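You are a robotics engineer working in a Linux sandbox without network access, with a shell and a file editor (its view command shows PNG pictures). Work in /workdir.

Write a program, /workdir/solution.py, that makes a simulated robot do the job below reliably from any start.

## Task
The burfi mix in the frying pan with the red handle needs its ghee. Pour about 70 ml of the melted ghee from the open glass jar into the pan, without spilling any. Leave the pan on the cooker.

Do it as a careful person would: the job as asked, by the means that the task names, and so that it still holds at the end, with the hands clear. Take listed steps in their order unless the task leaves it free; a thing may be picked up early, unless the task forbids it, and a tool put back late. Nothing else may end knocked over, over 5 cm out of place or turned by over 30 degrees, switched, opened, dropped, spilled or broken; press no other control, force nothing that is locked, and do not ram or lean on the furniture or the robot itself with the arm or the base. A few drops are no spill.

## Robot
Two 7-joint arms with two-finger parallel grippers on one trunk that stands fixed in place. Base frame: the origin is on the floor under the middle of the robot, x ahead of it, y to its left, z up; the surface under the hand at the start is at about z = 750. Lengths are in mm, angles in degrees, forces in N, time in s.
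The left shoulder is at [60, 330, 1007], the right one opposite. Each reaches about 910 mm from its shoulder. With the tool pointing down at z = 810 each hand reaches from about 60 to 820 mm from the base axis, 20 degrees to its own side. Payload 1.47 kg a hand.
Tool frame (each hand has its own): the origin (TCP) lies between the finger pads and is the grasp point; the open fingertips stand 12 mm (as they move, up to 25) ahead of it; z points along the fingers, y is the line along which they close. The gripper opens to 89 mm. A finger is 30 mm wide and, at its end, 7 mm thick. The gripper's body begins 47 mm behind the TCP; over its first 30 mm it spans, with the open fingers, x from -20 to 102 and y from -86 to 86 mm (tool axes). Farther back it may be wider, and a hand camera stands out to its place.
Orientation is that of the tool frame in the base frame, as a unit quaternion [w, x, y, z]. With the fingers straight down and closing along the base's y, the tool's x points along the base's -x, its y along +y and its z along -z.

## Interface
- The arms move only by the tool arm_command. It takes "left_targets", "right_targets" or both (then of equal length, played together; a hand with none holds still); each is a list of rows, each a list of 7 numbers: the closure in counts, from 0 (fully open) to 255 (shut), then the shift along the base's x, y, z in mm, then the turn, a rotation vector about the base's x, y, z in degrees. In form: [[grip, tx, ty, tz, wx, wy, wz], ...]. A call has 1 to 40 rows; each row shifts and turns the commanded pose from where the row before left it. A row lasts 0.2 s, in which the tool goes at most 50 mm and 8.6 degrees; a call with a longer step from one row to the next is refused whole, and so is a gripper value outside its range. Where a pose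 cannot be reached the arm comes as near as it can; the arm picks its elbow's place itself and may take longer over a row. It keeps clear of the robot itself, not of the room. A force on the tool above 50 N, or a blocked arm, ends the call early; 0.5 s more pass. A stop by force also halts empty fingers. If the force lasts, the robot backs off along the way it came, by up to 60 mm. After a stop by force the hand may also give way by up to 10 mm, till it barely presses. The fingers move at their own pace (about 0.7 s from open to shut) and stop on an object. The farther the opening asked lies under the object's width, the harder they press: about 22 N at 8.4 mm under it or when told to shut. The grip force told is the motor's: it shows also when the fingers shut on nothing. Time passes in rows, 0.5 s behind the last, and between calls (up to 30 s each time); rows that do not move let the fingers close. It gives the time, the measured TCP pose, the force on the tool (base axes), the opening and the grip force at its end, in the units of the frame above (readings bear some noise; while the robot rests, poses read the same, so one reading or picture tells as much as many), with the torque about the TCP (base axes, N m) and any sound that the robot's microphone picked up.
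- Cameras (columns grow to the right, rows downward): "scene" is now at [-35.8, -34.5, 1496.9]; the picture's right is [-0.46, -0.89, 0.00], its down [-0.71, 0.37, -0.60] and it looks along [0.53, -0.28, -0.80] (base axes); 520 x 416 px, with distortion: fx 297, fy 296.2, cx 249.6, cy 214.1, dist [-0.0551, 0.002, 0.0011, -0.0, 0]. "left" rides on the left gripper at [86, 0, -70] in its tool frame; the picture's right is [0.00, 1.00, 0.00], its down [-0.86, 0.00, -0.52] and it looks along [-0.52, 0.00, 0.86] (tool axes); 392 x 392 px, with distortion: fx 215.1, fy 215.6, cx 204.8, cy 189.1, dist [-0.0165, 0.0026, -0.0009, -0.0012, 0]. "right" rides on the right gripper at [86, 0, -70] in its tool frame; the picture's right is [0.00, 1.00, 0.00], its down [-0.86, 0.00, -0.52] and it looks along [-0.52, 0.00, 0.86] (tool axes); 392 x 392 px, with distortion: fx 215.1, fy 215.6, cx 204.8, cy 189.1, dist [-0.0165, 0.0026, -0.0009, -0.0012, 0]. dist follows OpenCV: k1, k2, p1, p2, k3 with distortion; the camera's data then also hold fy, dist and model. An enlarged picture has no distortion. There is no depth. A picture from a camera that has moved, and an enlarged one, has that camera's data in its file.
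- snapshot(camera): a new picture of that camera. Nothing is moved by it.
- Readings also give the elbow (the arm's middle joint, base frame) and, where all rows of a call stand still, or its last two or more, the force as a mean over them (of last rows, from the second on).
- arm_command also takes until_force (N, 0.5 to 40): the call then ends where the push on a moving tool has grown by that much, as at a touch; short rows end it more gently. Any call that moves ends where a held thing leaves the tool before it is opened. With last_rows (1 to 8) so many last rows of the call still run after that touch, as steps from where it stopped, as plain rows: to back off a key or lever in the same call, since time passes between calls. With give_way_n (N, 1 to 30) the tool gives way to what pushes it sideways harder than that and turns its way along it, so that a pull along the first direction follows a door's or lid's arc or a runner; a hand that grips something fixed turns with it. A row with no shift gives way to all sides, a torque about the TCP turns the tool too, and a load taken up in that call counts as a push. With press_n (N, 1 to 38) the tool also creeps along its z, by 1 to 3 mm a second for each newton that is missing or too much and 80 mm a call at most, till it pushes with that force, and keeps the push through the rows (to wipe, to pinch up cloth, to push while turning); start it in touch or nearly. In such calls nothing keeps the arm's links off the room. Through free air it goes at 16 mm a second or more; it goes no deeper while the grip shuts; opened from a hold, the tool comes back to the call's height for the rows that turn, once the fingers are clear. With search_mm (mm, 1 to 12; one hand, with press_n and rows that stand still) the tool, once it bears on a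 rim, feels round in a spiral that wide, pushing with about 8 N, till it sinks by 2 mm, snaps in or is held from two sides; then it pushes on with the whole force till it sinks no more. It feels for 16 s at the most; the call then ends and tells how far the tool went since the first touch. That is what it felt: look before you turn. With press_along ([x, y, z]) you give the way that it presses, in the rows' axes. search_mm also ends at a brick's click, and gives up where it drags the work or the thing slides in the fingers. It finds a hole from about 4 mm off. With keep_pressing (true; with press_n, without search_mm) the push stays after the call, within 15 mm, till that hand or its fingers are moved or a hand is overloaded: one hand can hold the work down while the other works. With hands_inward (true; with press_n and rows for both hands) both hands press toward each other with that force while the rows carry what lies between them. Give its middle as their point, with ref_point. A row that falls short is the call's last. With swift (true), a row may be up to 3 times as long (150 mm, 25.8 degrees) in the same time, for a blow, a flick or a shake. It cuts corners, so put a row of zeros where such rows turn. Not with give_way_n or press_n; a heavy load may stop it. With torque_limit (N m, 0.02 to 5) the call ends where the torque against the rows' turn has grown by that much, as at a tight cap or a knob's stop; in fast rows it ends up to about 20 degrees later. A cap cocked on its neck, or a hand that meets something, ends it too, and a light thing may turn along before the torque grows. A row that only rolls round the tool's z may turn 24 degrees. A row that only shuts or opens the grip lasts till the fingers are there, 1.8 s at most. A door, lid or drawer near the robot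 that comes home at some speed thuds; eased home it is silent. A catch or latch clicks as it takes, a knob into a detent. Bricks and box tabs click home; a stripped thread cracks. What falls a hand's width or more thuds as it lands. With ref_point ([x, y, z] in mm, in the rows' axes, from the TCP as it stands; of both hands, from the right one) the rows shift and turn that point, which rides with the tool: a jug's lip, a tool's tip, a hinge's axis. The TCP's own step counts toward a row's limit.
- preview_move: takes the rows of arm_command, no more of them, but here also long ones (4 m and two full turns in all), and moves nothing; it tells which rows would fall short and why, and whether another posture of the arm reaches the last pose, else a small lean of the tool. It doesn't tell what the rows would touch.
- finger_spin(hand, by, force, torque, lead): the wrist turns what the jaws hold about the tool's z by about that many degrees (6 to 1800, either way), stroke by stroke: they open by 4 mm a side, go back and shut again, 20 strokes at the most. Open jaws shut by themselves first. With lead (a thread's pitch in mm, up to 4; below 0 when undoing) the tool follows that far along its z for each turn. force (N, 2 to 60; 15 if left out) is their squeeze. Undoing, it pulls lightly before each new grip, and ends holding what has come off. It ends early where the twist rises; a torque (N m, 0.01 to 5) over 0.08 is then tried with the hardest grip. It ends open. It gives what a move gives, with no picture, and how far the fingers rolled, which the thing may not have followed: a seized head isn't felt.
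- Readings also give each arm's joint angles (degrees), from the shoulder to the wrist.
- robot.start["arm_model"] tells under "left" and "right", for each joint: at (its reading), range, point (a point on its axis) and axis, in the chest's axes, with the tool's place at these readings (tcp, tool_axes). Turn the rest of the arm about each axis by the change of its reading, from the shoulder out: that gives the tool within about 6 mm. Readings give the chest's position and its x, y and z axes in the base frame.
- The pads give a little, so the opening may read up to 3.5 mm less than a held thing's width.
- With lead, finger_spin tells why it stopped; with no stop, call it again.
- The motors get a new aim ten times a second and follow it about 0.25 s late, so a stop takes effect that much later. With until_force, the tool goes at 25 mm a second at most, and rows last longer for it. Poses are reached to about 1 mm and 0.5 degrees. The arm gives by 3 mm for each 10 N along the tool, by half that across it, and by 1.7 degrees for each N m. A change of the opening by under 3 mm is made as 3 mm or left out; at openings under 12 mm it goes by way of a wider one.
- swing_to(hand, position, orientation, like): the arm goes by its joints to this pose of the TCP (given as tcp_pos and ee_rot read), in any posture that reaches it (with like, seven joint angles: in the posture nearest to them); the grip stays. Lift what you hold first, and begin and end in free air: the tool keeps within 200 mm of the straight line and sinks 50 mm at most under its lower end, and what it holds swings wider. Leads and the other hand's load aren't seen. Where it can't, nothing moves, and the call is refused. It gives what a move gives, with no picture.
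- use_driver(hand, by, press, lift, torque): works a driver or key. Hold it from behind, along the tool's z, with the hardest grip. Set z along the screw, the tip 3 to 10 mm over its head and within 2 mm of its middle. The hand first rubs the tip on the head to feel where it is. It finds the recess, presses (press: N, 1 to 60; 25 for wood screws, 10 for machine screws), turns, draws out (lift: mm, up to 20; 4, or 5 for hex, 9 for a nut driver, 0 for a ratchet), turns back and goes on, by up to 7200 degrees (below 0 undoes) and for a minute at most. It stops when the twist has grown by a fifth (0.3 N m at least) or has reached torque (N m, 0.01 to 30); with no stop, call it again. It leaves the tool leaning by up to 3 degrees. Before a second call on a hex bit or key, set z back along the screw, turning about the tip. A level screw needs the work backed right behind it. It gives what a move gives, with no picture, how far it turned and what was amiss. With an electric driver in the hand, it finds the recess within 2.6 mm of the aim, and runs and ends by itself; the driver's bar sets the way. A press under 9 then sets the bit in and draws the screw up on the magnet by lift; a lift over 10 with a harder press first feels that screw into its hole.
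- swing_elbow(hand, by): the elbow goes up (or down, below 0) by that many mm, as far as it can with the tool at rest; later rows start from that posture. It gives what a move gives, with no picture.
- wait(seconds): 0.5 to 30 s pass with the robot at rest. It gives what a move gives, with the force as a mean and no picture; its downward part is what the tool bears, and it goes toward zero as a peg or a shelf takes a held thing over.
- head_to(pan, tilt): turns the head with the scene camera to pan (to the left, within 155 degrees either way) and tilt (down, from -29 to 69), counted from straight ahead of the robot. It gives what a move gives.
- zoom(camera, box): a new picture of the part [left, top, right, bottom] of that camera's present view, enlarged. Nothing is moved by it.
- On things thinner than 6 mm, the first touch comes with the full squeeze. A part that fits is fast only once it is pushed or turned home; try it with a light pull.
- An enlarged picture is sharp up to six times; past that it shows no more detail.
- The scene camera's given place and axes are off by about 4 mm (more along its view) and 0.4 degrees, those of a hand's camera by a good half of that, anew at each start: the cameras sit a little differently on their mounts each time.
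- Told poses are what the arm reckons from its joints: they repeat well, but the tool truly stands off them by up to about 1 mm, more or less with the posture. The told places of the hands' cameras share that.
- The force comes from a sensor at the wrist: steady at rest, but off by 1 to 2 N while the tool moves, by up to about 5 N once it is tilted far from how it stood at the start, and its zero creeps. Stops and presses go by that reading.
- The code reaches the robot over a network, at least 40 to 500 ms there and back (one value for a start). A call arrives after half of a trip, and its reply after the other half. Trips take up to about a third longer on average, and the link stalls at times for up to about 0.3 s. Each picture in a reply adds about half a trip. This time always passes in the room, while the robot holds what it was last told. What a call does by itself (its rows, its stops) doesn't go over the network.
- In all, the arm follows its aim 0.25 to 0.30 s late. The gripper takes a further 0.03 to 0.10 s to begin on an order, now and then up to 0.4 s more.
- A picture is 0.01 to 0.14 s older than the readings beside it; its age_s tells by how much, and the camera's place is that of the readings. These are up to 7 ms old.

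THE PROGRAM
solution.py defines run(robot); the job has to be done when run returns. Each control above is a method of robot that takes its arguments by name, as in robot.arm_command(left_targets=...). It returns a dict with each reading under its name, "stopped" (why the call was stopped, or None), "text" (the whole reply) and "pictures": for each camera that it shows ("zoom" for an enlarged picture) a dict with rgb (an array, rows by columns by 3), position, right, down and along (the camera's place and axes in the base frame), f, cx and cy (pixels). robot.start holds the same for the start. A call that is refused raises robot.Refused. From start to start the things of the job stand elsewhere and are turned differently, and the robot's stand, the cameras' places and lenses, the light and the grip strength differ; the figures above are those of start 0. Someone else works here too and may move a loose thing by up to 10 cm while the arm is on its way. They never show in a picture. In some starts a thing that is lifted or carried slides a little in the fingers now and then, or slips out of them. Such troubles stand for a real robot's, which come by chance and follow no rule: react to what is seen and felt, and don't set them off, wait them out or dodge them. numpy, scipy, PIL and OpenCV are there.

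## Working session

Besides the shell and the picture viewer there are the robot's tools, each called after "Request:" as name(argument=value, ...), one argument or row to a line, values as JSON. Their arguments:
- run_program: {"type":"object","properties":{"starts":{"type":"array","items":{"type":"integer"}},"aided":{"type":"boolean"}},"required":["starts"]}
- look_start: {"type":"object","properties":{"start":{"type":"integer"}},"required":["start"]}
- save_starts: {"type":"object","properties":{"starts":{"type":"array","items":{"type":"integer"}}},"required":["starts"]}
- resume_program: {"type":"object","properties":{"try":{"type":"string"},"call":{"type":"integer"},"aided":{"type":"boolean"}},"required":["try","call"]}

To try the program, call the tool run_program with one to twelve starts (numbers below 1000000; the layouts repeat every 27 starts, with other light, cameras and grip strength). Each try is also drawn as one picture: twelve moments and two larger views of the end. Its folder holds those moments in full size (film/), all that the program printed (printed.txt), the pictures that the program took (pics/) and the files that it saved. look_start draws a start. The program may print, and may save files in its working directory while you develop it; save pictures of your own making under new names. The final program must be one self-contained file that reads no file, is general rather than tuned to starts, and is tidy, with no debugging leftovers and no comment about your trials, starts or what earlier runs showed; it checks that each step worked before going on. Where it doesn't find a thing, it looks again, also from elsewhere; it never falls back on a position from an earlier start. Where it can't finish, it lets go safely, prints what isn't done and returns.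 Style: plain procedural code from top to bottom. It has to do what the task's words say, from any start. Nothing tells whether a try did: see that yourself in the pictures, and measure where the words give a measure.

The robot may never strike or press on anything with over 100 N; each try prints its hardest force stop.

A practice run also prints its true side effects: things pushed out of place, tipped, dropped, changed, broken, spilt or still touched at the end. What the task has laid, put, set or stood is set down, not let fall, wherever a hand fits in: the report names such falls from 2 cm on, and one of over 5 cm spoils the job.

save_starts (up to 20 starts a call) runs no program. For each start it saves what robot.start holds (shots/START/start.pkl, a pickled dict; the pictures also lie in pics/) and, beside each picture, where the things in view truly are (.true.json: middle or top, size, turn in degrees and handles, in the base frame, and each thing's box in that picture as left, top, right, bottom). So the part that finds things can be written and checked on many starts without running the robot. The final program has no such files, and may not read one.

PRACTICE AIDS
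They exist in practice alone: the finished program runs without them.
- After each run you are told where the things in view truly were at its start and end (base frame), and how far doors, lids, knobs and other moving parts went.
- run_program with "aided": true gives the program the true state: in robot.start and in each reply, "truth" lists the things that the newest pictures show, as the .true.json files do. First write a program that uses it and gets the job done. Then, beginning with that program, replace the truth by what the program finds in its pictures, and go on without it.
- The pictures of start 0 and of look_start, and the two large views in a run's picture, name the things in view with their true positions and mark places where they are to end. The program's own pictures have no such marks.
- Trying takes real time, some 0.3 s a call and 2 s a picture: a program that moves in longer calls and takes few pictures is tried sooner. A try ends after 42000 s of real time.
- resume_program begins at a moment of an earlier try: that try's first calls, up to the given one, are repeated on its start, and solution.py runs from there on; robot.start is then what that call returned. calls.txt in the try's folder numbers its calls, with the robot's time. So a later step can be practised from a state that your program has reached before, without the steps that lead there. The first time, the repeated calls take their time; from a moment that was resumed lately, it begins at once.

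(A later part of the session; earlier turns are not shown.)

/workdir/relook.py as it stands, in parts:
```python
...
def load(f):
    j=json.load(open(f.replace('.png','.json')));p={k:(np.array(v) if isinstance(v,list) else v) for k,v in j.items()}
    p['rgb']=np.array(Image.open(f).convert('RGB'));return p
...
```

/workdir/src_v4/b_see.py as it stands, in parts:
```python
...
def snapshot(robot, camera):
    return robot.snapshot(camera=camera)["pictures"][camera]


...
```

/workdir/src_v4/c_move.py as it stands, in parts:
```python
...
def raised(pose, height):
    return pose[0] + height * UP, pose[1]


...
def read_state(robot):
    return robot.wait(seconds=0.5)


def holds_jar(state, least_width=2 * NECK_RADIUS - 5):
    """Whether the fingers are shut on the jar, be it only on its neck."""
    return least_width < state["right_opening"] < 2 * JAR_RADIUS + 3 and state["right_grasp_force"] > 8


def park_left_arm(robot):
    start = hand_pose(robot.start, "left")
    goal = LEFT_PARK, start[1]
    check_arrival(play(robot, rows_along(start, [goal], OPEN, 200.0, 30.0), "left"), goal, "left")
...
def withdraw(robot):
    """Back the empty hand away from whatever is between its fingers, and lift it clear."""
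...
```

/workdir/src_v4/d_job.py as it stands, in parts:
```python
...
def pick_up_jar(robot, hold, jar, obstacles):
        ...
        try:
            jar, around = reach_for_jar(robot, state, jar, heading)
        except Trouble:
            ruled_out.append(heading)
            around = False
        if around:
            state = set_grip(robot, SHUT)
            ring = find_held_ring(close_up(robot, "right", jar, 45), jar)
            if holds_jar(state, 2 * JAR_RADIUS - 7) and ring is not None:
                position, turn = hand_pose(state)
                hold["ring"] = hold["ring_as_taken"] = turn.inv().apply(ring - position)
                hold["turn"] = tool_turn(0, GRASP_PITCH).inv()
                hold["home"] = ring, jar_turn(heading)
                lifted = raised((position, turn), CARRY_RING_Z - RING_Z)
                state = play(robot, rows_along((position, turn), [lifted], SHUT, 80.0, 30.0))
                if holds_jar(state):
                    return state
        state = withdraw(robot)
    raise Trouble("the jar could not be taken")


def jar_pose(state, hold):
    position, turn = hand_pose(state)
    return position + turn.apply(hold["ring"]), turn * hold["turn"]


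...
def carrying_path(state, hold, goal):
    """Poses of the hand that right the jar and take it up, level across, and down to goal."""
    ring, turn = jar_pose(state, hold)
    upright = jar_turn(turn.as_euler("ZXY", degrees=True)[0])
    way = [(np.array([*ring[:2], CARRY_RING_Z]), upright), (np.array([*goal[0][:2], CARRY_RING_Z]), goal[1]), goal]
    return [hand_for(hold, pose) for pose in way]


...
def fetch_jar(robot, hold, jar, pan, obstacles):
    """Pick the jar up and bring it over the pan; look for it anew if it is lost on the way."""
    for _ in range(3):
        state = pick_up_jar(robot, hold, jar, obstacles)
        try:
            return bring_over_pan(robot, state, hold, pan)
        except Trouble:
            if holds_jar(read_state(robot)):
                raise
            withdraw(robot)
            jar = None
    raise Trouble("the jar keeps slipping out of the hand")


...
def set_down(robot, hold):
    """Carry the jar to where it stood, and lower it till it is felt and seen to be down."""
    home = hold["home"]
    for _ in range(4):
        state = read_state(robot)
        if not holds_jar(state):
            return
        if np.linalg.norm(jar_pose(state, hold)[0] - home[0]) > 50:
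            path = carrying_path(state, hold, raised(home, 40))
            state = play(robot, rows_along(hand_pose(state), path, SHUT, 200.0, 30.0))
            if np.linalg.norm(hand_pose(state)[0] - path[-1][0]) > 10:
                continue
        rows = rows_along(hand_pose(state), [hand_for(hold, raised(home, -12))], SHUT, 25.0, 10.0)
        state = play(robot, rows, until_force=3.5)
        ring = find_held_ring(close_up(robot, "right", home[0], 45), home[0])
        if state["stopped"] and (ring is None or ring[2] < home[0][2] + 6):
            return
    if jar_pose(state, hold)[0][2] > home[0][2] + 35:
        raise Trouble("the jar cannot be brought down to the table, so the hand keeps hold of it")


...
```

Request:
resume_program(
  try="043_start2022",
  call=16,
)

```text
start 2022: the program ran to its end; ended at 28 s after 5 calls; force stops 0; side effects: none; picture: runs/044_start2022/film.png
truly, at the start (base frame, mm): ghee jar middle [312.0, 28.0, 799.0], turned 136.0 degrees; frying pan middle [581.0, -236.0, 854.0], turned -163.0 degrees; heat key middle [365.0, -302.0, 811.0], slid to -0.0 (shut 0.0, open 0.0); power key middle [365.0, -325.0, 811.0], slid to -0.0 (shut 0.0, open 0.0); minus key middle [365.0, -75.0, 811.0], slid to -0.0 (shut 0.0, open 0.0); plus key middle [365.0, -98.0, 811.0], slid to -0.0 (shut 0.0, open 0.0); ghee jar lid middle [320.0, 160.0, 757.0], turned 90.0 degrees; wooden paddle middle [432.0, 262.0, 755.0], turned 90.0 degrees
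truly, at the end (base frame, mm): ghee jar middle [313.0, 27.0, 802.0], turned 134.0 degrees; frying pan middle [581.0, -236.0, 854.0], turned -163.0 degrees; minus key middle [365.0, -75.0, 811.0], slid to -0.0 (shut 0.0, open 0.0); plus key middle [365.0, -98.0, 811.0], slid to -0.0 (shut 0.0, open 0.0); ghee jar lid middle [320.0, 160.0, 757.0], turned 90.0 degrees; mixer jar lid middle [328.0, 275.0, 769.0], turned 90.0 degrees; wooden paddle middle [432.0, 262.0, 755.0], turned 90.0 degrees; white plate middle [599.0, 105.0, 760.0], turned 90.0 degrees; induction cooker middle [532.0, -200.0, 781.0], turned 90.0 degrees; heat key middle [365.0, -302.0, 811.0], slid to -0.0 (shut 0.0, open 0.0); mixer grinder middle [384.0, 463.0, 816.0], turned -30.0 degrees; speed knob middle [334.0, 377.0, 800.0], turned to 0.0 degrees (shut 0.0, open 120.0); burfi portion middle [518.0, 299.0, 771.0]; wooden board middle [575.0, 325.0, 756.0], turned 93.0 degrees; burfi portion middle [573.0, 357.0, 772.0]; burfi portion middle [628.0, 308.0, 771.0]
truly, parts that move: heat key slides from 0 (shut) to 0 (open) mm: -0 at the start, -0 to -0 on the way, -0 at the end; power key slides from 0 (shut) to 0 (open) mm: -0 at the start, -0 to -0 on the way, -0 at the end; minus key slides from 0 (shut) to 0 (open) mm: -0 at the start, -0 to -0 on the way, -0 at the end; plus key slides from 0 (shut) to 0 (open) mm: -0 at the start, -0 to -0 on the way, -0 at the end; speed knob turns from 0 (shut) to 120 (open) degrees: 0 at the start, 0 to 0 on the way, 0 at the end
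3, 0.01]
left_opening: 88.8
left_grasp_force: 0.0
left_joint angles: [62.6, -61.7, -42.1, 106.7, -42.6, 119.3, -164.8]
left_elbow: [-18.9, 559.1, 1180.0]
right_tcp_pos: [304.5, 28.6, 874.4]
right_ee_rot: [0.045, 0.867, -0.076, 0.49]
right_contact_force: [-0.2, 0.2, -2.8]
right_wrist_torque: [0.03, 0.08, -0.02]
right_opening: 50.9
right_grasp_force: 26.7
right_joint angles: [98.8, 7.9, -18.8, 138.0, -69.1, 63.1, 140.3]
right_elbow: [63.0, -238.9, 1290.1]
right joints allow a turn about the tool's z of: [30.0, -310.0]
chest position: [-0.1, 0.1, 1006.9]
chest axes: [[1.0, 0.0, 0.0], [0.0, 1.0, -0.0001], [0.0, 0.0001, 1.0]]
head pan, tilt: [-31.7, 62.3]
stopped in row 5 (right hand): the held thing left the tool; the commanded pose is now the measured one
stopped: stopped in row 5 (right hand): the held thing left the tool; the commanded pose is now the measured one
clock: 25.2
left_tcp_pos: [329.4, 518.6, 1150.5]
left_ee_rot: [-0.001, 0.0, 1.0, 0.0]
left_contact_force: [0.0, 0.0, 0.1]
left_mean force: [0.15, 0.02, 0.16]
left_wrist_torque: [0.01, 0.02, 0.01]
left_opening: 88.8
left_grasp_force: 0.0
left_joint angles: [62.6, -61.7, -42.1, 106.7, -42.6, 119.3, -164.8]
left_elbow: [-18.9, 559.1, 1180.0]
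right_tcp_pos: [304.6, 28.5, 873.9]
right_ee_rot: [0.045, 0.867, -0.075, 0.49]
right_contact_force: [-0.2, 0.0, -2.7]
right_mean force: [-0.24, 0.04, -2.7]
right_wrist_torque: [0.06, 0.1, 0.0]
right_opening: 50.9
right_grasp_force: 26.7
right_joint angles: [98.8, 8.0, -18.8, 138.0, -69.2, 63.0, 140.4]
right_elbow: [62.9, -238.1, 1289.9]
chest position: [-0.1, -0.0, 1006.9]
chest axes: [[1.0, 0.0, 0.0], [0.0, 1.0, 0.0], [0.0, 0.0, 1.0]]
head pan, tilt: [-31.7, 62.3]
clock: 27.5
left_tcp_pos: [329.4, 518.6, 1150.5]
left_ee_rot: [-0.001, 0.0, 1.0, 0.0]
left_contact_force: [0.2, 0.1, 0.0]
left_mean force: [0.14, 0.04, 0.12]
left_wrist_torque: [0.0, 0.04, 0.0]
left_opening: 88.8
left_grasp_force: 0.1
left_joint angles: [62.6, -61.7, -42.1, 106.7, -42.6, 119.3, -164.8]
left_elbow: [-18.9, 559.1, 1180.0]
right_tcp_pos: [304.6, 28.5, 873.9]
right_ee_rot: [0.045, 0.867, -0.075, 0.49]
right_contact_force: [-0.2, 0.1, -2.9]
right_mean force: [-0.24, 0.01, -2.69]
right_wrist_torque: [0.04, 0.08, -0.01]
right_opening: 50.9
right_grasp_force: 27.0
right_joint angles: [98.8, 8.0, -18.8, 138.0, -69.2, 63.0, 140.4]
right_elbow: [62.9, -238.1, 1289.9]
chest position: [-0.1, -0.0, 1006.9]
chest axes: [[1.0, 0.0, 0.0], [0.0, 1.0, 0.0], [0.0, 0.0, 1.0]]
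head pan, tilt: [-31.7, 62.3]
```

```bash
cd /workdir && ls runs/044_start2022 runs/044_start2022/pics runs/044_start2022/film; head -c 1500 runs/044_start2022/printed.txt
```

```text
runs/044_start2022:
calls.txt
film
film.png
pics
printed.txt
solution.py

runs/044_start2022/film:
00_0s.png
01_0s.png
02_10s.png
03_10s.png
04_16s.png
05_16s.png
06_22s.png
07_22s.png
08_28s.png
09_28s.png
10_28s.png
11_28s.png

runs/044_start2022/pics:
021_right.json
021_right.png
023_right.json
023_right.png
026_right.json
026_right.png
clock: 24.0
left_tcp_pos: [329.4, 518.6, 1150.5]
left_ee_rot: [-0.001, 0.0, 1.0, 0.0]
left_contact_force: [0.1, 0.0, 0.0]
left_wrist_torque: [0.01, 0.03, 0.01]
left_opening: 88.8
left_grasp_force: 0.0
left_joint angles: [62.6, -61.7, -42.1, 106.7, -42.6, 119.3, -164.8]
left_elbow: [-18.9, 559.1, 1180.0]
right_tcp_pos: [304.5, 28.6, 874.4]
right_ee_rot: [0.045, 0.867, -0.076, 0.49]
right_contact_force: [-0.2, 0.2, -2.8]
right_wrist_torque: [0.03, 0.08, -0.02]
right_opening: 50.9
right_grasp_force: 26.7
right_joint angles: [98.8, 7.9, -18.8, 138.0, -69.1, 63.1, 140.3]
right_elbow: [63.0, -238.9, 1290.1]
right joints allow a turn about the tool's z of: [30.0, -310.0]
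chest position: [-0.1, 0.1, 1006.9]
chest axes: [[1.0, 0.0, 0.0], [0.0, 1.0, -0.0001], [0.0, 0.0001, 1.0]]
head pan, tilt: [-31.7, 62.3]
stopped in row 5 (right hand): the held thing left the tool; the commanded pose is now the measured one
stopped: stopped in row 5 (right hand): the held thing left the tool; the commanded pose is now the measured one
clock: 25.2
left_tcp_pos: [329.4, 518.6, 1150.5]
left_ee_rot: [-0.001, 0.0, 1.0, 0.0]
left_contact_force: [0.0, 0.0, 0.1]
left_mean force: [0.15, 0.02, 0.16]
left_wrist_torque: [0.01, 0.02, 0.01]
left_opening: 88.8
left_grasp_force: 0.0
left_joint angles: [62.6, -61.7, -42.1, 106.7, -42.6, 119.3, -164.8]
left_elbow: [-18.9, 559.1, 1180.0]
right_tcp_pos: [304.6, 28.5, 873.9]
right_ee_rot: [0.045, 0.867, -0.075, 0.49]
right_contact_force: [-0.2, 0.0, -2.7]
right_mean for
```

View /workdir/runs/044_start2022/film.png

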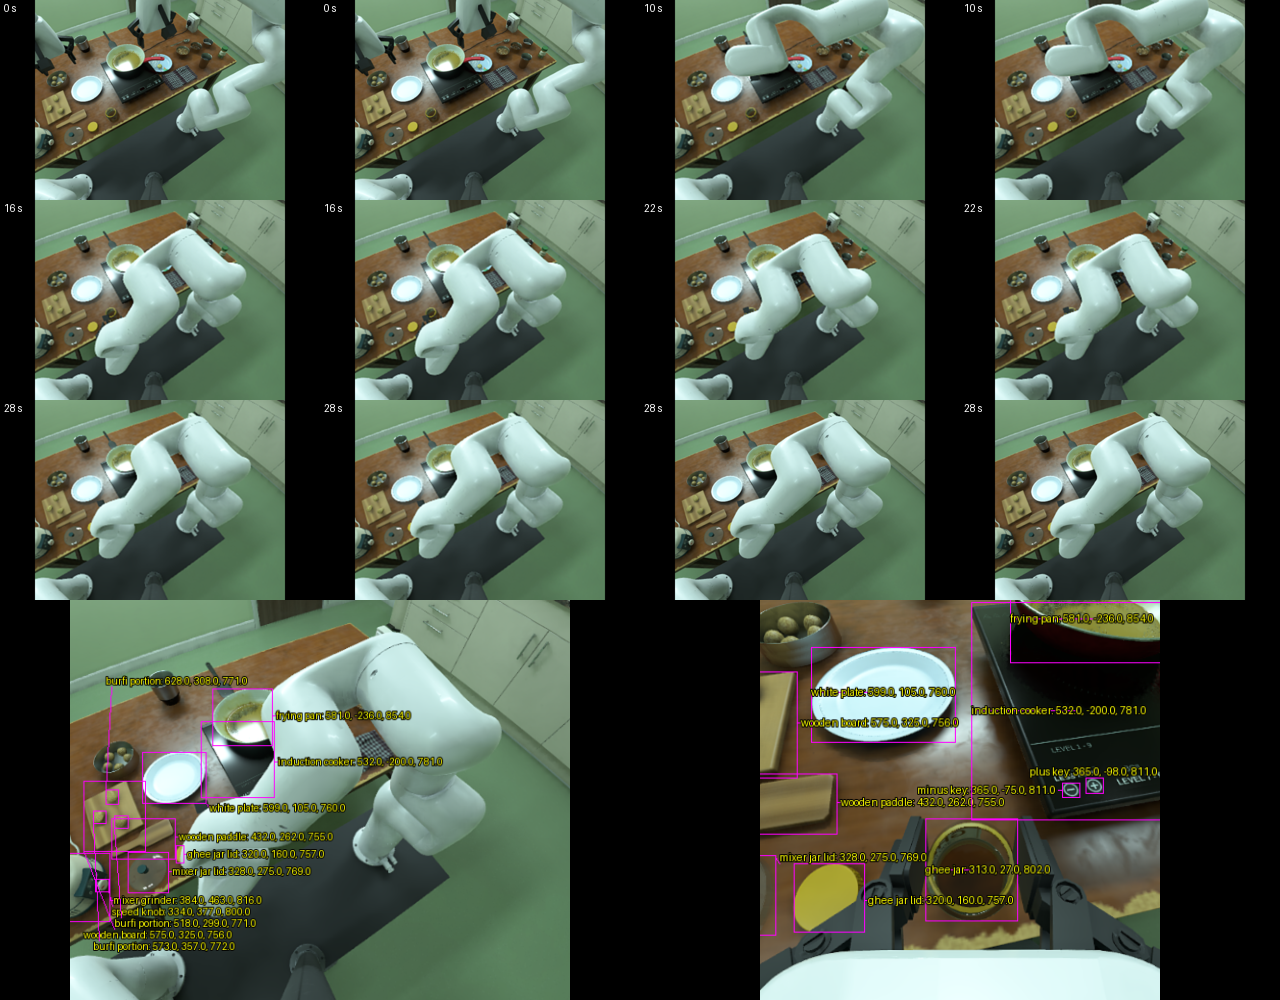

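```bash
cd /workdir && python3 - <<'E'
import re
p='src/c_move.py';s=open(p).read()
s=s.replace('''    return least_width < state["right_opening"] < 2 * JAR_RADIUS + 3 and state["right_grasp_force"] > 8
''','''    return least_width < state["right_opening"] < 2 * JAR_RADIUS + 3 and state["right_grasp_force"] > 8


def holds_body(state):
    return holds_jar(state, 2 * JAR_RADIUS - 7)
''')
open(p,'w').write(s)
p='src/d_job.py';s=open(p).read()
s=s.replace('if holds_jar(state, 2 * JAR_RADIUS - 7) and ring is not None:','if holds_body(state) and ring is not None:')
s=s.replace('''                if holds_jar(state):
                    return state
        state = withdraw(robot)''','''                if holds_body(state) and not state["stopped"]:
                    return state
                set_down(robot, hold)
        state = withdraw(robot)''')
s=s.replace('''            if holds_jar(read_state(robot)):
                raise
            withdraw(robot)''','''            if holds_body(read_state(robot)):
                raise
            set_down(robot, hold)
            withdraw(robot)''')
s=s.replace('''        if np.linalg.norm(jar_pose(state, hold)[0] - home[0]) > 50:
            path = carrying_path(state, hold, raised(home, 40))
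''','''        if np.linalg.norm((jar_pose(state, hold)[0] - home[0])[:2]) > 20:
            path = carrying_path(state, hold, raised(home, 40 if holds_body(state) else HOVER))
''')
open(p,'w').write(s)
E
diff -r src src_v4; python3 exp.py; cat showdev.py; for r in 042_start1016 043_start2015; do ls runs/$r; cat runs/$r/printed.txt; done; ls runs | grep -E 'start(17|1016|1043|2015)$'
```

```text
diff -r src/c_move.py src_v4/c_move.py
76,79d75
< def holds_body(state):
<     return holds_jar(state, 2 * JAR_RADIUS - 7)
< 
< 
diff -r src/d_job.py src_v4/d_job.py
99c99
<             if holds_body(state) and ring is not None:
---
>             if holds_jar(state, 2 * JAR_RADIUS - 7) and ring is not None:
106c106
<                 if holds_body(state) and not state["stopped"]:
---
>                 if holds_jar(state):
108d107
<                 set_down(robot, hold)
181c180
<             if holds_body(read_state(robot)):
---
>             if holds_jar(read_state(robot)):
183d181
<             set_down(robot, hold)
254,255c252,253
<         if np.linalg.norm((jar_pose(state, hold)[0] - home[0])[:2]) > 20:
<             path = carrying_path(state, hold, raised(home, 40 if holds_body(state) else HOVER))
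---
>         if np.linalg.norm(jar_pose(state, hold)[0] - home[0]) > 50:
>             path = carrying_path(state, hold, raised(home, 40))
import pickle,sys,numpy as np
np.set_printoptions(precision=1,suppress=True,linewidth=200)
for run in sys.argv[2:]:
    L=pickle.load(open(run+'/dev.pkl','rb'));o=[]
    for n,a,b in L:
        if n[0]=='!' and (sys.argv[1]=='v' or n!='!move'): o.append(f'{n}@{a} {b[:90]}')
        elif n[0]=='=' and n not in('=move','=pick_up_jar','=bring_over_pan') and (sys.argv[1]=='v' or n in('=choose_heading','=look_into_jar','=tilt_that_keeps','=put_back')):
            o.append(f'{n[1:].replace("find_","").replace("look_into_jar","V").replace("tilt_that_keeps","T").replace("choose_heading","H")}{"@%.0f"%a if n!="=tilt_that_keeps" else ""} '+(str(round(b,1)) if isinstance(b,float) else str(b)))
        elif n=='arm_command' and b['stopped']: o.append(f"STOP@{b['clock']} z{b['right_tcp_pos'][2]} "+b['stopped'][35:45])
    print(run,'; '.join(o))
calls.txt
dev.pkl
film
film.png
pics
printed.txt
solution.py
Poured about 72 ml of ghee into the pan.
calls.txt
film
film.png
pics
printed.txt
solution.py
Poured about 72 ml of ghee into the pan.
032_start1016
033_start1016
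034_start1016
035_start1016
036_start1016
036_start1043
036_start17
037_start1016
042_start1016
042_start17
043_start2015
```

Request:
run_program(
  starts=[2022,2020],
)

```text
start 2022: the program ran to its end; ended at 58 s after 42 calls; force stops 0; side effects: none; picture: runs/045_start2022/film.png
truly, at the start (base frame, mm): ghee jar middle [312.0, 28.0, 799.0], turned 136.0 degrees; frying pan middle [581.0, -236.0, 854.0], turned -163.0 degrees; heat key middle [365.0, -302.0, 811.0], slid to -0.0 (shut 0.0, open 0.0); power key middle [365.0, -325.0, 811.0], slid to -0.0 (shut 0.0, open 0.0); minus key middle [365.0, -75.0, 811.0], slid to -0.0 (shut 0.0, open 0.0); plus key middle [365.0, -98.0, 811.0], slid to -0.0 (shut 0.0, open 0.0); ghee jar lid middle [320.0, 160.0, 757.0], turned 90.0 degrees; wooden paddle middle [432.0, 262.0, 755.0], turned 90.0 degrees
truly, at the end (base frame, mm): ghee jar middle [312.0, 29.0, 799.0], turned 125.0 degrees; frying pan middle [581.0, -236.0, 854.0], turned -163.0 degrees; minus key middle [365.0, -75.0, 811.0], slid to -0.0 (shut 0.0, open 0.0); plus key middle [365.0, -98.0, 811.0], slid to -0.0 (shut 0.0, open 0.0); ghee jar lid middle [320.0, 160.0, 757.0], turned 90.0 degrees; mixer jar lid middle [328.0, 275.0, 769.0], turned 90.0 degrees; wooden paddle middle [432.0, 262.0, 755.0], turned 90.0 degrees; mixer grinder middle [384.0, 463.0, 816.0], turned -30.0 degrees; speed knob middle [334.0, 377.0, 800.0], turned to 0.0 degrees (shut 0.0, open 120.0); heat key middle [365.0, -302.0, 811.0], slid to -0.0 (shut 0.0, open 0.0); white plate middle [599.0, 105.0, 760.0], turned 90.0 degrees; induction cooker middle [532.0, -200.0, 781.0], turned 90.0 degrees; burfi portion middle [518.0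, 299.0, 771.0]
truly, parts that move: heat key slides from 0 (shut) to 0 (open) mm: -0 at the start, -0 to -0 on the way, -0 at the end; power key slides from 0 (shut) to 0 (open) mm: -0 at the start, -0 to -0 on the way, -0 at the end; minus key slides from 0 (shut) to 0 (open) mm: -0 at the start, -0 to -0 on the way, -0 at the end; plus key slides from 0 (shut) to 0 (open) mm: -0 at the start, -0 to -0 on the way, -0 at the end; speed knob turns from 0 (shut) to 120 (open) degrees: 0 at the start, 0 to 0 on the way, 0 at the end
Poured about 70 ml of ghee into the pan.

start 2020: the program ran to its end; ended at 81 s after 89 calls; force stops 0; side effects: ghee jar tipped; spilled 92 ml or g; spilled 92 ml, and the words allow no drop; something was spilt; picture: runs/045_start2020/film.png
truly, at the start (base frame, mm): ghee jar middle [326.0, 105.0, 799.0], turned 81.0 degrees; frying pan middle [471.0, -117.0, 854.0], turned 173.0 degrees; plus key middle [364.0, -48.0, 811.0], slid to -0.0 (shut 0.0, open 0.0); minus key middle [364.0, -25.0, 811.0], slid to -0.0 (shut 0.0, open 0.0); heat key middle [364.0, -252.0, 811.0], slid to -0.0 (shut 0.0, open 0.0); ghee jar lid middle [320.0, 210.0, 757.0], turned 90.0 degrees; power key middle [364.0, -275.0, 811.0], slid to -0.0 (shut 0.0, open 0.0); mixer jar lid middle [328.0, 325.0, 769.0], turned 90.0 degrees; wooden paddle middle [432.0, 312.0, 755.0], turned 90.0 degrees; induction cooker middle [532.0, -150.0, 781.0], turned 90.0 degrees; speed knob middle [334.0, 427.0, 800.0], turned to 0.0 degrees (shut 0.0, open 120.0); burfi portion middle [518.0, 349.0, 771.0]; white plate middle [599.0, 155.0, 760.0], turned 90.0 degrees; mixer grinder middle [384.0, 513.0, 816.0], turned -30.0 degrees
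truly, at the end (base frame, mm): ghee jar middle [414.0, 171.0, 784.0], turned -5.0 degrees; frying pan middle [471.0, -117.0, 854.0], turned 173.0 degrees; plus key middle [364.0, -48.0, 811.0], slid to -0.0 (shut 0.0, open 0.0); minus key middle [364.0, -25.0, 811.0], slid to -0.0 (shut 0.0, open 0.0); heat key middle [365.0, -252.0, 811.0], slid to -0.0 (shut 0.0, open 0.0); power key middle [365.0, -275.0, 811.0], slid to -0.0 (shut 0.0, open 0.0); induction cooker middle [532.0, -150.0, 781.0], turned 90.0 degrees; mixer grinder middle [384.0, 513.0, 816.0], turned -30.0 degrees; speed knob middle [334.0, 427.0, 800.0], turned to 0.0 degrees (shut 0.0, open 120.0); ghee lump middle [512.0, -372.0, 763.0]; ghee jar lid middle [320.0, 210.0, 757.0], turned 90.0 degrees; mixer jar lid middle [328.0, 325.0, 769.0], turned 90.0 degrees; polythene sheet middle [573.0, -367.0, 764.0], its own corners [[635.0, -409.0, 771.0], [563.0, -294.0, 776.0], [564.0, -307.0, 777.0], [618.0, -408.0, 797.0]], 44% lying open; flowered plate middle [537.0, -391.0, 760.0], turned 90.0 degrees; white plate middle [599.0, 155.0, 760.0], turned 90.0 degrees
truly, parts that move: plus key slides from 0 (shut) to 0 (open) mm: -0 at the start, -0 to -0 on the way, -0 at the end; minus key slides from 0 (shut) to 0 (open) mm: -0 at the start, -0 to -0 on the way, -0 at the end; heat key slides from 0 (shut) to 0 (open) mm: -0 at the start, -0 to -0 on the way, -0 at the end; power key slides from 0 (shut) to 0 (open) mm: -0 at the start, -0 to -0 on the way, -0 at the end; speed knob turns from 0 (shut) to 120 (open) degrees: 0 at the start, 0 to 0 on the way, 0 at the end
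Not done: the dose of ghee is not in the pan for certain; the jar is no longer to be seen standing on the table.
Not done: putting the jar back; the jar is not seen standing where it was set down.
```

```bash
cd /workdir && python3 showdev.py v runs/045_start2022 runs/045_start2020 && python3 - <<'E'
import pickle
for r in ('045_start2020','045_start2022'):
    print(r)
    L=pickle.load(open(f'runs/{r}/dev.pkl','rb'))
    for n,a,b in L:
        if n in('arm_command','wait','swing_to') and b['clock']<48 and b['clock']>15:
            print(n[:4],b['clock'],b['right_tcp_pos'],b['right_contact_force'],b['right_opening'],b['right_grasp_force'],(b['stopped'] or '')[:70],[l for l in b['text'].splitlines() if 'sound' in l.lower() or 'thud' in l or 'heard' in l])
E
```

```text
runs/045_start2022 pan@4 [ 650. -224.  857.]; jar@4 [325.1  26.2 833. ]; H@10 -10; jar@12 [310.4  27.1 833. ]; jar@16 [308.5  27.9 833. ]; jar@20 [310.2  27.5 833. ]; held_ring@22 [311.4  27.1 828.5]; pan@29 [ 627.  -219.5  857. ]; held_ring@31 [ 561.1 -174.  1045.6]; surface@31 [ 560.9 -174.6  997.3]; V@31 96.7; held_ring@32 [ 554.6 -184.1 1044.3]; surface@32 [ 554.7 -184.5  997.2]; V@32 100.4; held_ring@34 [ 568.3 -163.3 1045. ]; surface@34 [ 567.8 -163.2  996.9]; V@34 97.5; measure_ghee@34 (np.float64(98.19483189591044),); pan@34 [ 627. -219.  857.]; T 74.8; T 91.2; tip_and_return@45 None; held_ring@45 [ 560.9 -174.3 1044.9]; surface@45 [ 559.3 -174.1  974.7]; V@45 28.2; STOP@52.2 z806.8  force on ; held_ring@52 [311.9  28.4 829.3]; jar@57 [310.7  28.  833. ]; put_back@57 [310.7  28.  833. ]
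runs/045_start2020 pan@3 [ 525.5 -117.5  857. ]; jar@3 [325.4 106.3 833. ]; H@9 -5; jar@12 [328.6 105.7 833. ]; jar@16 [328.1 105.8 833. ]; jar@20 [329.  105.6 833. ]; held_ring@22 [329.2 106.8 831.6]; STOP@24.2 z909.3 held thing; H@28 -5; jar@29 [336.  113.6 833. ]; jar@34 [335.1 113.4 833. ]; jar@37 [336.4 113.6 833. ]; held_ring@39 [336.7 113.8 831.8]; STOP@41.2 z886.0 held thing; H@46 -5; jar@47 [336.8 113.1 833. ]; jar@51 [335.6 113.  833. ]; jar@55 [337.1 112.9 833. ]; held_ring@57 [337.5 114.  831.6]; STOP@63.3 z1019.4 held thing; !move@63.3 the arm was stopped in row 9 (right hand): the held thing left the tool; the commanded pos; !bring_over_pan@63.3 the arm was stopped in row 9 (right hand): the held thing left the tool; the commanded pos; jar@71 None; jar@71 None; jar@71 None; jar@71 None; jar@71 None; jar@71 None; jar@71 None; jar@71 None; jar@71 None; jar@71 None; jar@71 None; jar@71 None; jar@71 None; jar@71 None; jar@71 None; jar@71 None; !pick_up_jar@70.8 the jar is no longer to be seen standing on the table; jar@80 None; jar@80 None; !put_back@80.3 the jar is not seen standing where it was set down
045_start2020
arm_ 16.5 [264.1, 110.2, 841.7] [0.6, -0.1, -0.2] 88.9 0.1  []
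arm_ 20.3 [323.5, 106.7, 806.4] [0.7, 0.0, -0.5] 88.9 0.1  []
arm_ 21.7 [323.3, 106.4, 806.4] [0.5, -0.7, -0.1] 67.3 28.4  []
arm_ 24.2 [323.1, 107.0, 909.3] [0.4, -0.4, -0.3] 0.0 15.0 stopped in row 7 (right hand): the held thing left the tool; the comma []
wait 25.3 [323.2, 107.1, 909.1] [0.4, -0.2, -0.7] 0.0 15.9  []
wait 26.4 [323.1, 107.1, 909.2] [0.5, -0.2, -0.7] 0.0 15.8  []
arm_ 28.1 [323.3, 106.4, 928.2] [0.6, -0.1, -0.7] 88.9 0.2  []
arm_ 29.2 [264.3, 111.8, 931.9] [0.7, 0.1, -0.7] 88.9 0.0  []
arm_ 33.7 [271.6, 119.5, 841.6] [1.0, 0.0, -0.4] 88.9 0.1  []
arm_ 37.3 [330.8, 112.7, 805.8] [0.4, 0.0, -0.2] 88.9 0.1  []
arm_ 39.2 [330.5, 112.7, 805.8] [0.3, -0.3, 0.0] 67.3 27.5  []
arm_ 41.2 [330.4, 113.5, 886.0] [0.7, -0.1, -0.7] 6.5 3.1 stopped in row 6 (right hand): the held thing left the tool; the comma []
wait 42.3 [330.5, 113.5, 885.7] [0.5, -0.2, -0.7] 0.0 16.5  []
wait 43.5 [330.5, 113.5, 885.7] [0.4, 0.0, -0.8] 0.0 16.4  []
arm_ 45.5 [330.6, 112.9, 927.7] [0.5, 0.0, -0.7] 88.9 0.2  []
arm_ 46.7 [271.7, 120.0, 932.3] [0.9, -0.3, -0.9] 88.9 0.0  []
045_start2022
arm_ 16.5 [247.2, 38.1, 842.3] [-0.2, 0.0, -0.2] 88.8 0.2  []
arm_ 20.1 [304.0, 29.3, 805.5] [-0.7, 0.1, -0.3] 88.8 0.0  []
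arm_ 22.0 [304.0, 29.4, 805.4] [-0.3, 0.1, -0.2] 67.2 27.4  []
arm_ 25.8 [303.8, 28.8, 1017.5] [-0.5, 0.1, -2.8] 67.2 26.9  []
arm_ 29.4 [578.6, -172.4, 1021.2] [-0.7, -0.2, -2.5] 67.2 27.3  []
arm_ 30.8 [555.5, -168.0, 1022.4] [-0.6, -0.1, -2.9] 67.2 27.0  []
arm_ 32.2 [549.0, -177.9, 1021.3] [-0.8, 0.2, -2.6] 67.2 26.5  []
arm_ 34.0 [562.9, -157.0, 1022.1] [-0.4, -0.3, -2.8] 67.2 26.4  []
arm_ 43.2 [557.4, -185.9, 1008.5] [-0.7, -0.1, -2.1] 67.2 27.2  []
arm_ 44.6 [555.5, -168.2, 1021.8] [-0.7, -0.3, -2.0] 67.2 26.8  []
wait 46.2 [555.6, -168.3, 1021.8] [-0.3, -0.2, -2.2] 67.2 26.9  []
```

View /workdir/runs/045_start2020/film.png

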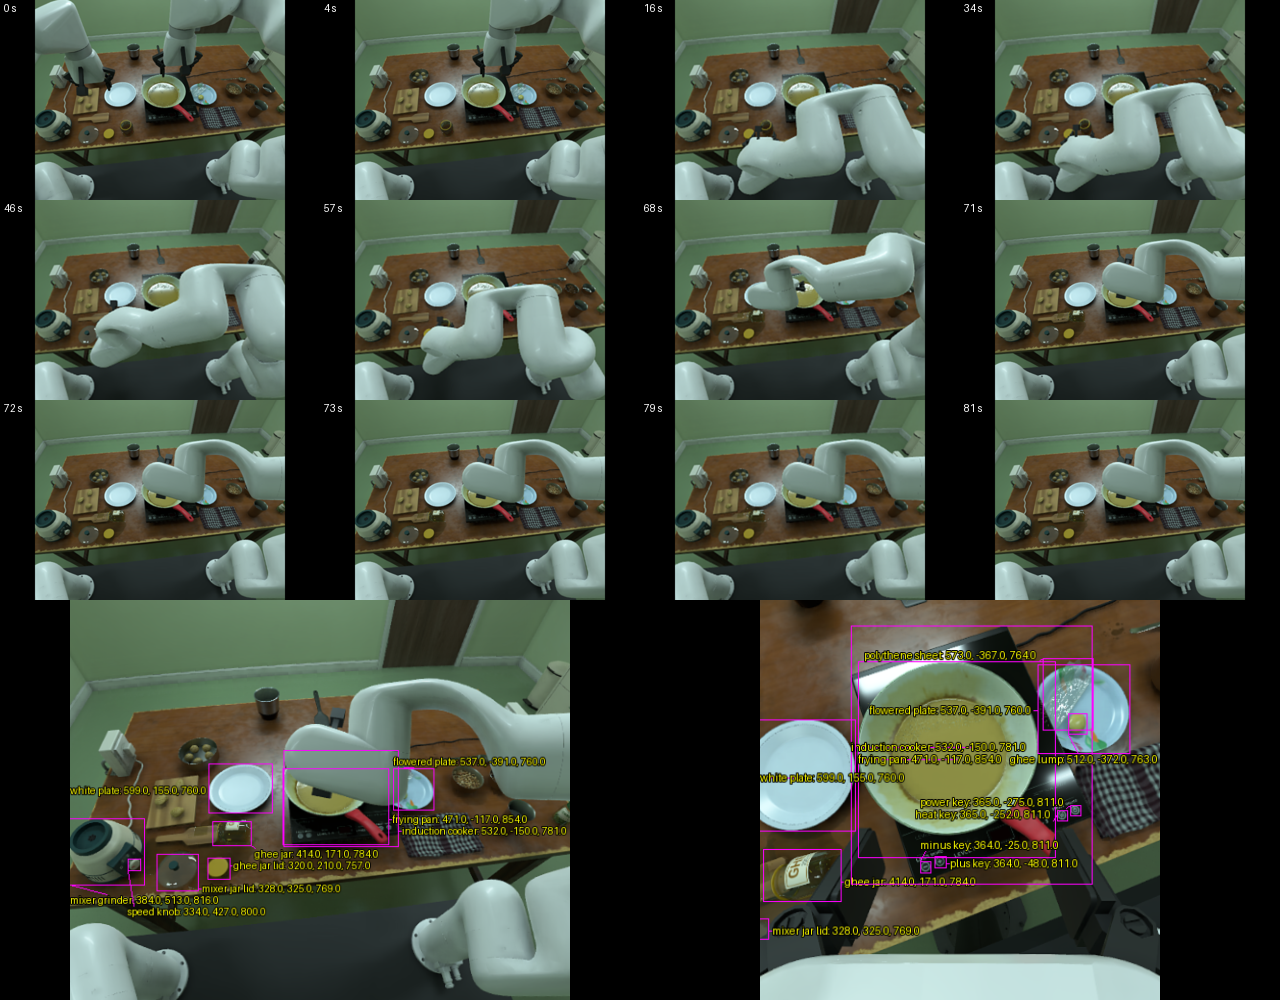

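```bash
cd /workdir && python3 - <<'E'
import pickle,glob
L=pickle.load(open('runs/045_start2020/dev.pkl','rb'))
for n,a,b in L:
    if n in('arm_command','wait','swing_to') and 54<b['clock']<67:
        print(n[:4],b['clock'],b['right_tcp_pos'],b['right_contact_force'],b['right_wrist_torque'],b['right_opening'],b['right_grasp_force'],(b['stopped'] or '')[:60])
        if b['stopped'] or 59<b['clock']<62:
            print('   rows',len(a['right_targets']),[[round(v,1) for v in r] for r in a['right_targets'][:2]]); print('   ',b['text'].splitlines()[-3:])
print('--- all stops for a lost hold, in all logged runs')
for f in sorted(glob.glob('runs/*/dev.pkl')):
    try: L=pickle.load(open(f,'rb'))
    except Exception: continue
    if not isinstance(L,list): continue
    for e in L:
        if len(e)==3 and e[0]=='arm_command' and isinstance(e[2],dict) and e[2].get('stopped') and 'left the tool' in e[2]['stopped']:
            b=e[2];print(f.split('/')[1],b['clock'],b['right_tcp_pos'],b['right_opening'],b['stopped'][:18])
E
for s in 2018 2020; do echo $s; sed -n 13,60p runs/043_start$s/calls.txt | awk '{printf "%s:%s ",$2,substr($4,1,4)}'; echo; done
```

```text
arm_ 54.8 [331.0, 112.8, 805.7] [0.5, -0.3, -0.5] [-0.01, -0.02, 0.03] 88.9 0.0 
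arm_ 56.8 [330.7, 113.1, 805.8] [0.3, 0.1, -0.7] [-0.04, 0.01, 0.0] 67.3 28.4 
arm_ 60.8 [330.9, 113.7, 1017.7] [0.6, -0.3, -3.5] [-0.01, -0.07, 0.03] 66.1 24.9 
   rows 14 [[255, 0.0, 0.0, 15.1, 0.0, 0.0, 0.0], [255, 0.0, 0.0, 15.1, 0.0, 0.0, 0.0]]
    ['chest position: [0.2, -0.2, 1007.1]', 'chest axes: [[1.0, 0.0, 0.0], [0.0, 1.0, 0.0], [0.0, 0.0, 1.0]]', 'head pan, tilt: [-6.2, 54.1]']
arm_ 63.3 [440.7, -50.0, 1019.4] [0.6, 0.0, -0.6] [-0.06, -0.01, -0.03] 0.0 20.2 stopped in row 9 (right hand): the held thing left the tool;
   rows 10 [[255, -0.0, -0.1, 1.5, -0.2, 0.0, 0.0], [255, 15.3, -22.8, 0.0, 0.0, -0.0, -3.7]]
    ['chest axes: [[1.0, 0.0, 0.0], [0.0, 1.0, 0.0], [0.0, 0.0, 1.0]]', 'head pan, tilt: [-6.2, 54.1]', 'stopped in row 9 (right hand): the held thing left the tool; the commanded pose is now the measured one']
wait 64.4 [440.9, -50.0, 1019.1] [0.6, 0.0, -0.5] [-0.06, 0.0, -0.04] 0.0 20.9 
wait 65.5 [440.9, -50.0, 1019.1] [0.7, -0.3, -0.6] [-0.04, 0.0, -0.01] 0.0 20.9 
wait 66.6 [440.9, -50.0, 1019.1] [0.7, -0.2, -0.8] [-0.06, -0.04, -0.02] 0.0 20.6 
--- all stops for a lost hold, in all logged runs
016_start29 24.7 [306.6, 23.5, 887.5] 4.3 stopped in row 5 (
016_start29 41.2 [308.3, 23.1, 929.2] 0.0 stopped in row 7 (
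016_start34 32.6 [257.7, 103.1, 924.6] 0.0 stopped in row 7 (
031_start1005 29.1 [363.9, 137.9, 882.4] 0.0 stopped in row 6 (
038_start22 27.4 [320.1, 110.9, 889.8] 13.3 stopped in row 6 (
045_start2020 24.2 [323.1, 107.0, 909.3] 0.0 stopped in row 7 (
045_start2020 41.2 [330.4, 113.5, 886.0] 6.5 stopped in row 6 (
045_start2020 63.3 [440.7, -50.0, 1019.4] 0.0 stopped in row 9 (
2018
25.9:arm_ 27.9:arm_ 28.4:snap 29.0:zoom 31.2:arm_ 32.6:wait 34.8:arm_ 35.2:prev 36.7:arm_ 37.1:snap 41.8:arm_ 42.2:snap 46.1:arm_ 46.7:snap 48.0:arm_ 50.1:arm_ 50.5:snap 51.1:zoom 55.2:arm_ 55.6:prev 58.7:arm_ 59.1:snap 60.7:arm_ 61.1:snap 61.7:zoom 63.4:arm_ 63.8:snap 64.4:zoom 66.3:arm_ 66.7:snap 67.3:zoom 68.0:snap 77.2:arm_ 78.7:arm_ 79.1:snap 79.7:zoom 81.5:wait 85.0:arm_ 88.0:arm_ 88.4:snap 89.0:zoom 90.6:wait 92.2:arm_ 94.7:arm_ 95.1:snap 
2020
22.1:arm_ 22.2:snap 22.4:zoom 24.2:arm_ 25.3:wait 27.2:arm_ 27.3:prev 28.4:arm_ 28.6:snap 33.2:arm_ 33.3:snap 36.9:arm_ 37.0:snap 38.9:arm_ 39.1:snap 39.2:zoom 41.2:arm_ 42.3:wait 44.2:arm_ 44.3:prev 45.6:arm_ 45.7:snap 50.1:arm_ 50.2:snap 53.8:arm_ 53.9:snap 55.8:arm_ 55.9:snap 56.1:zoom 59.7:arm_ 59.9:prev 62.5:arm_ 62.6:snap 63.6:arm_ 63.7:snap 63.9:zoom 65.1:arm_ 65.2:snap 65.4:zoom 67.0:arm_ 67.1:snap 67.3:zoom 67.7:snap 76.4:arm_ 77.7:arm_ 77.8:snap 78.0:zoom 79.3:wait 
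```

```bash
cd /workdir && grep -E ' (56|57|60|61|63)\.[0-9] s' runs/045_start2020/calls.txt; cat slide.py; python3 slide.py runs/04[0-2]_* 2>&1 | cut -c1-200 | head -50; cat > solution.py <<'E'
def run(robot):
    s=robot.start
    def show(r): print(r['clock'],r['right_tcp_pos'],r['right_contact_force'],r['right_wrist_torque'],r['right_opening'],r['right_grasp_force'])
    show(s)
    for k in range(4):
        robot.snapshot(camera='right')
        show(robot.wait(seconds=0.5))
E
```

```text
41 56.8 s arm_command
42 57.0 s snapshot
43 57.2 s zoom
44 60.8 s arm_command
45 60.9 s preview_move
46 63.3 s arm_command
from data import *
import sys
from scipy.spatial.transform import Rotation as Ro
np.set_printoptions(precision=1,suppress=True,linewidth=200)
for r in sys.argv[1:]:
    L=pickle.load(open(f'runs/{r}/dev.pkl','rb'));o=[];last=None
    for n,a,b in L:
        if isinstance(b,dict) and 'right_tcp_pos' in b:
            st=b;p=np.array(b['right_tcp_pos']);R=Ro.from_quat(np.roll(b['right_ee_rot'],-1))
            pitch=np.degrees(np.arcsin(-R.apply([0,0,1])[2]))
            if b['right_opening']<80 and '-v' not in r: o.append(f"{b['clock']:.0f}s z{p[2]:.0f} o{b['right_opening']} g{b['right_grasp_force']:.0f}")
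            if b['stopped'] and 'left the tool' in b['stopped']: o.append('['+b['stopped']+' '+b['text'][-160:].replace('\n',' ')+']')
        if n=='=find_held_ring' and b is not None:
            ring=b;q=R.inv().apply(b-p);c,s=np.cos(np.radians(31)),np.sin(np.radians(31));o.append('RING fwd%.1f side%.1f up%.1f'%(q[2]*c+q[0]*s,q[1],q[0]*c-q[2]*s))
        if n=='=find_surface' and b is not None:
            d=ring-b;f=R.apply([0,0,1]);f[2]=0;f/=np.linalg.norm(f);o.append('LEAN %.1f/%.1f d%.1f'%(np.degrees(d@f/d[2]),np.degrees(d@np.cross([0,0,1],f)/d[2]),d[2]))
        if n=='=find_jar':o.append('jar'+str(b[:2] if b is not None else b))
    print(r,'; '.join(o),'\n')
Traceback (most recent call last):
  File "/workdir/slide.py", line 6, in <module>
    L=pickle.load(open(f'runs/{r}/dev.pkl','rb'));o=[];last=None
                  ~~~~^^^^^^^^^^^^^^^^^^^^^^^^^^
FileNotFoundError: [Errno 2] No such file or directory: 'runs/runs/040_start2000/dev.pkl'
```

Request:
resume_program(
  try="045_start2020",
  call=44,
)

```text
start 2020: the program ran to its end; ended at 66 s after 8 calls; force stops 0; side effects: none; picture: runs/046_start2020/film.png
truly, at the start (base frame, mm): ghee jar middle [326.0, 105.0, 799.0], turned 81.0 degrees; frying pan middle [471.0, -117.0, 854.0], turned 173.0 degrees; plus key middle [364.0, -48.0, 811.0], slid to -0.0 (shut 0.0, open 0.0); minus key middle [364.0, -25.0, 811.0], slid to -0.0 (shut 0.0, open 0.0); heat key middle [364.0, -252.0, 811.0], slid to -0.0 (shut 0.0, open 0.0); ghee jar lid middle [320.0, 210.0, 757.0], turned 90.0 degrees; power key middle [364.0, -275.0, 811.0], slid to -0.0 (shut 0.0, open 0.0); mixer jar lid middle [328.0, 325.0, 769.0], turned 90.0 degrees; wooden paddle middle [432.0, 312.0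, 755.0], turned 90.0 degrees; induction cooker middle [532.0, -150.0, 781.0], turned 90.0 degrees; speed knob middle [334.0, 427.0, 800.0], turned to 0.0 degrees (shut 0.0, open 120.0); burfi portion middle [518.0, 349.0, 771.0]; white plate middle [599.0, 155.0, 760.0], turned 90.0 degrees; mixer grinder middle [384.0, 513.0, 816.0], turned -30.0 degrees
truly, at the end (base frame, mm): ghee jar middle [334.0, 114.0, 980.0], turned 93.0 degrees; frying pan middle [471.0, -117.0, 854.0], turned 173.0 degrees; minus key middle [364.0, -25.0, 811.0], slid to -0.0 (shut 0.0, open 0.0); plus key middle [364.0, -48.0, 811.0], slid to -0.0 (shut 0.0, open 0.0); ghee jar lid middle [320.0, 210.0, 757.0], turned 90.0 degrees; mixer jar lid middle [328.0, 325.0, 769.0], turned 90.0 degrees; wooden paddle middle [432.0, 312.0, 755.0], turned 90.0 degrees; mixer grinder middle [384.0, 513.0, 816.0], turned -30.0 degrees; speed knob middle [334.0, 427.0, 800.0], turned to 0.0 degrees (shut 0.0, open 120.0); white plate middle [599.0, 155.0, 760.0], turned 90.0 degrees; burfi portion middle [518.0, 349.0, 771.0]; induction cooker middle [532.0, -150.0, 781.0], turned 90.0 degrees; wooden board middle [575.0, 375.0, 756.0], turned 93.0 degrees
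truly, parts that move: plus key slides from 0 (shut) to 0 (open) mm: -0 at the start, -0 to -0 on the way, -0 at the end; minus key slides from 0 (shut) to 0 (open) mm: -0 at the start, -0 to -0 on the way, -0 at the end; heat key slides from 0 (shut) to 0 (open) mm: -0 at the start, -0 to -0 on the way, -0 at the end; power key slides from 0 (shut) to 0 (open) mm: -0 at the start, -0 to -0 on the way, -0 at the end; speed knob turns from 0 (shut) to 120 (open) degrees: 0 at the start, 0 to 0 on the way, 0 at the end
60.8 [331.0, 113.9, 1017.4] [0.6, -0.3, -3.5] [-0.01, -0.07, 0.03] 66.1 24.6
62.0 [330.8, 114.2, 1017.1] [0.8, -0.2, -3.3] [-0.01, -0.03, 0.02] 66.1 25.0
63.4 [330.8, 114.2, 1017.2] [0.7, -0.2, -3.5] [-0.02, -0.04, 0.01] 66.1 25.1
64.7 [330.8, 114.2, 1017.2] [0.6, -0.3, -3.3] [-0.01, -0.03, 0.02] 66.1 25.2
66.0 [330.8, 114.2, 1017.2] [0.7, -0.2, -3.5] [-0.02, -0.05, 0.01] 66.1 24.8
```

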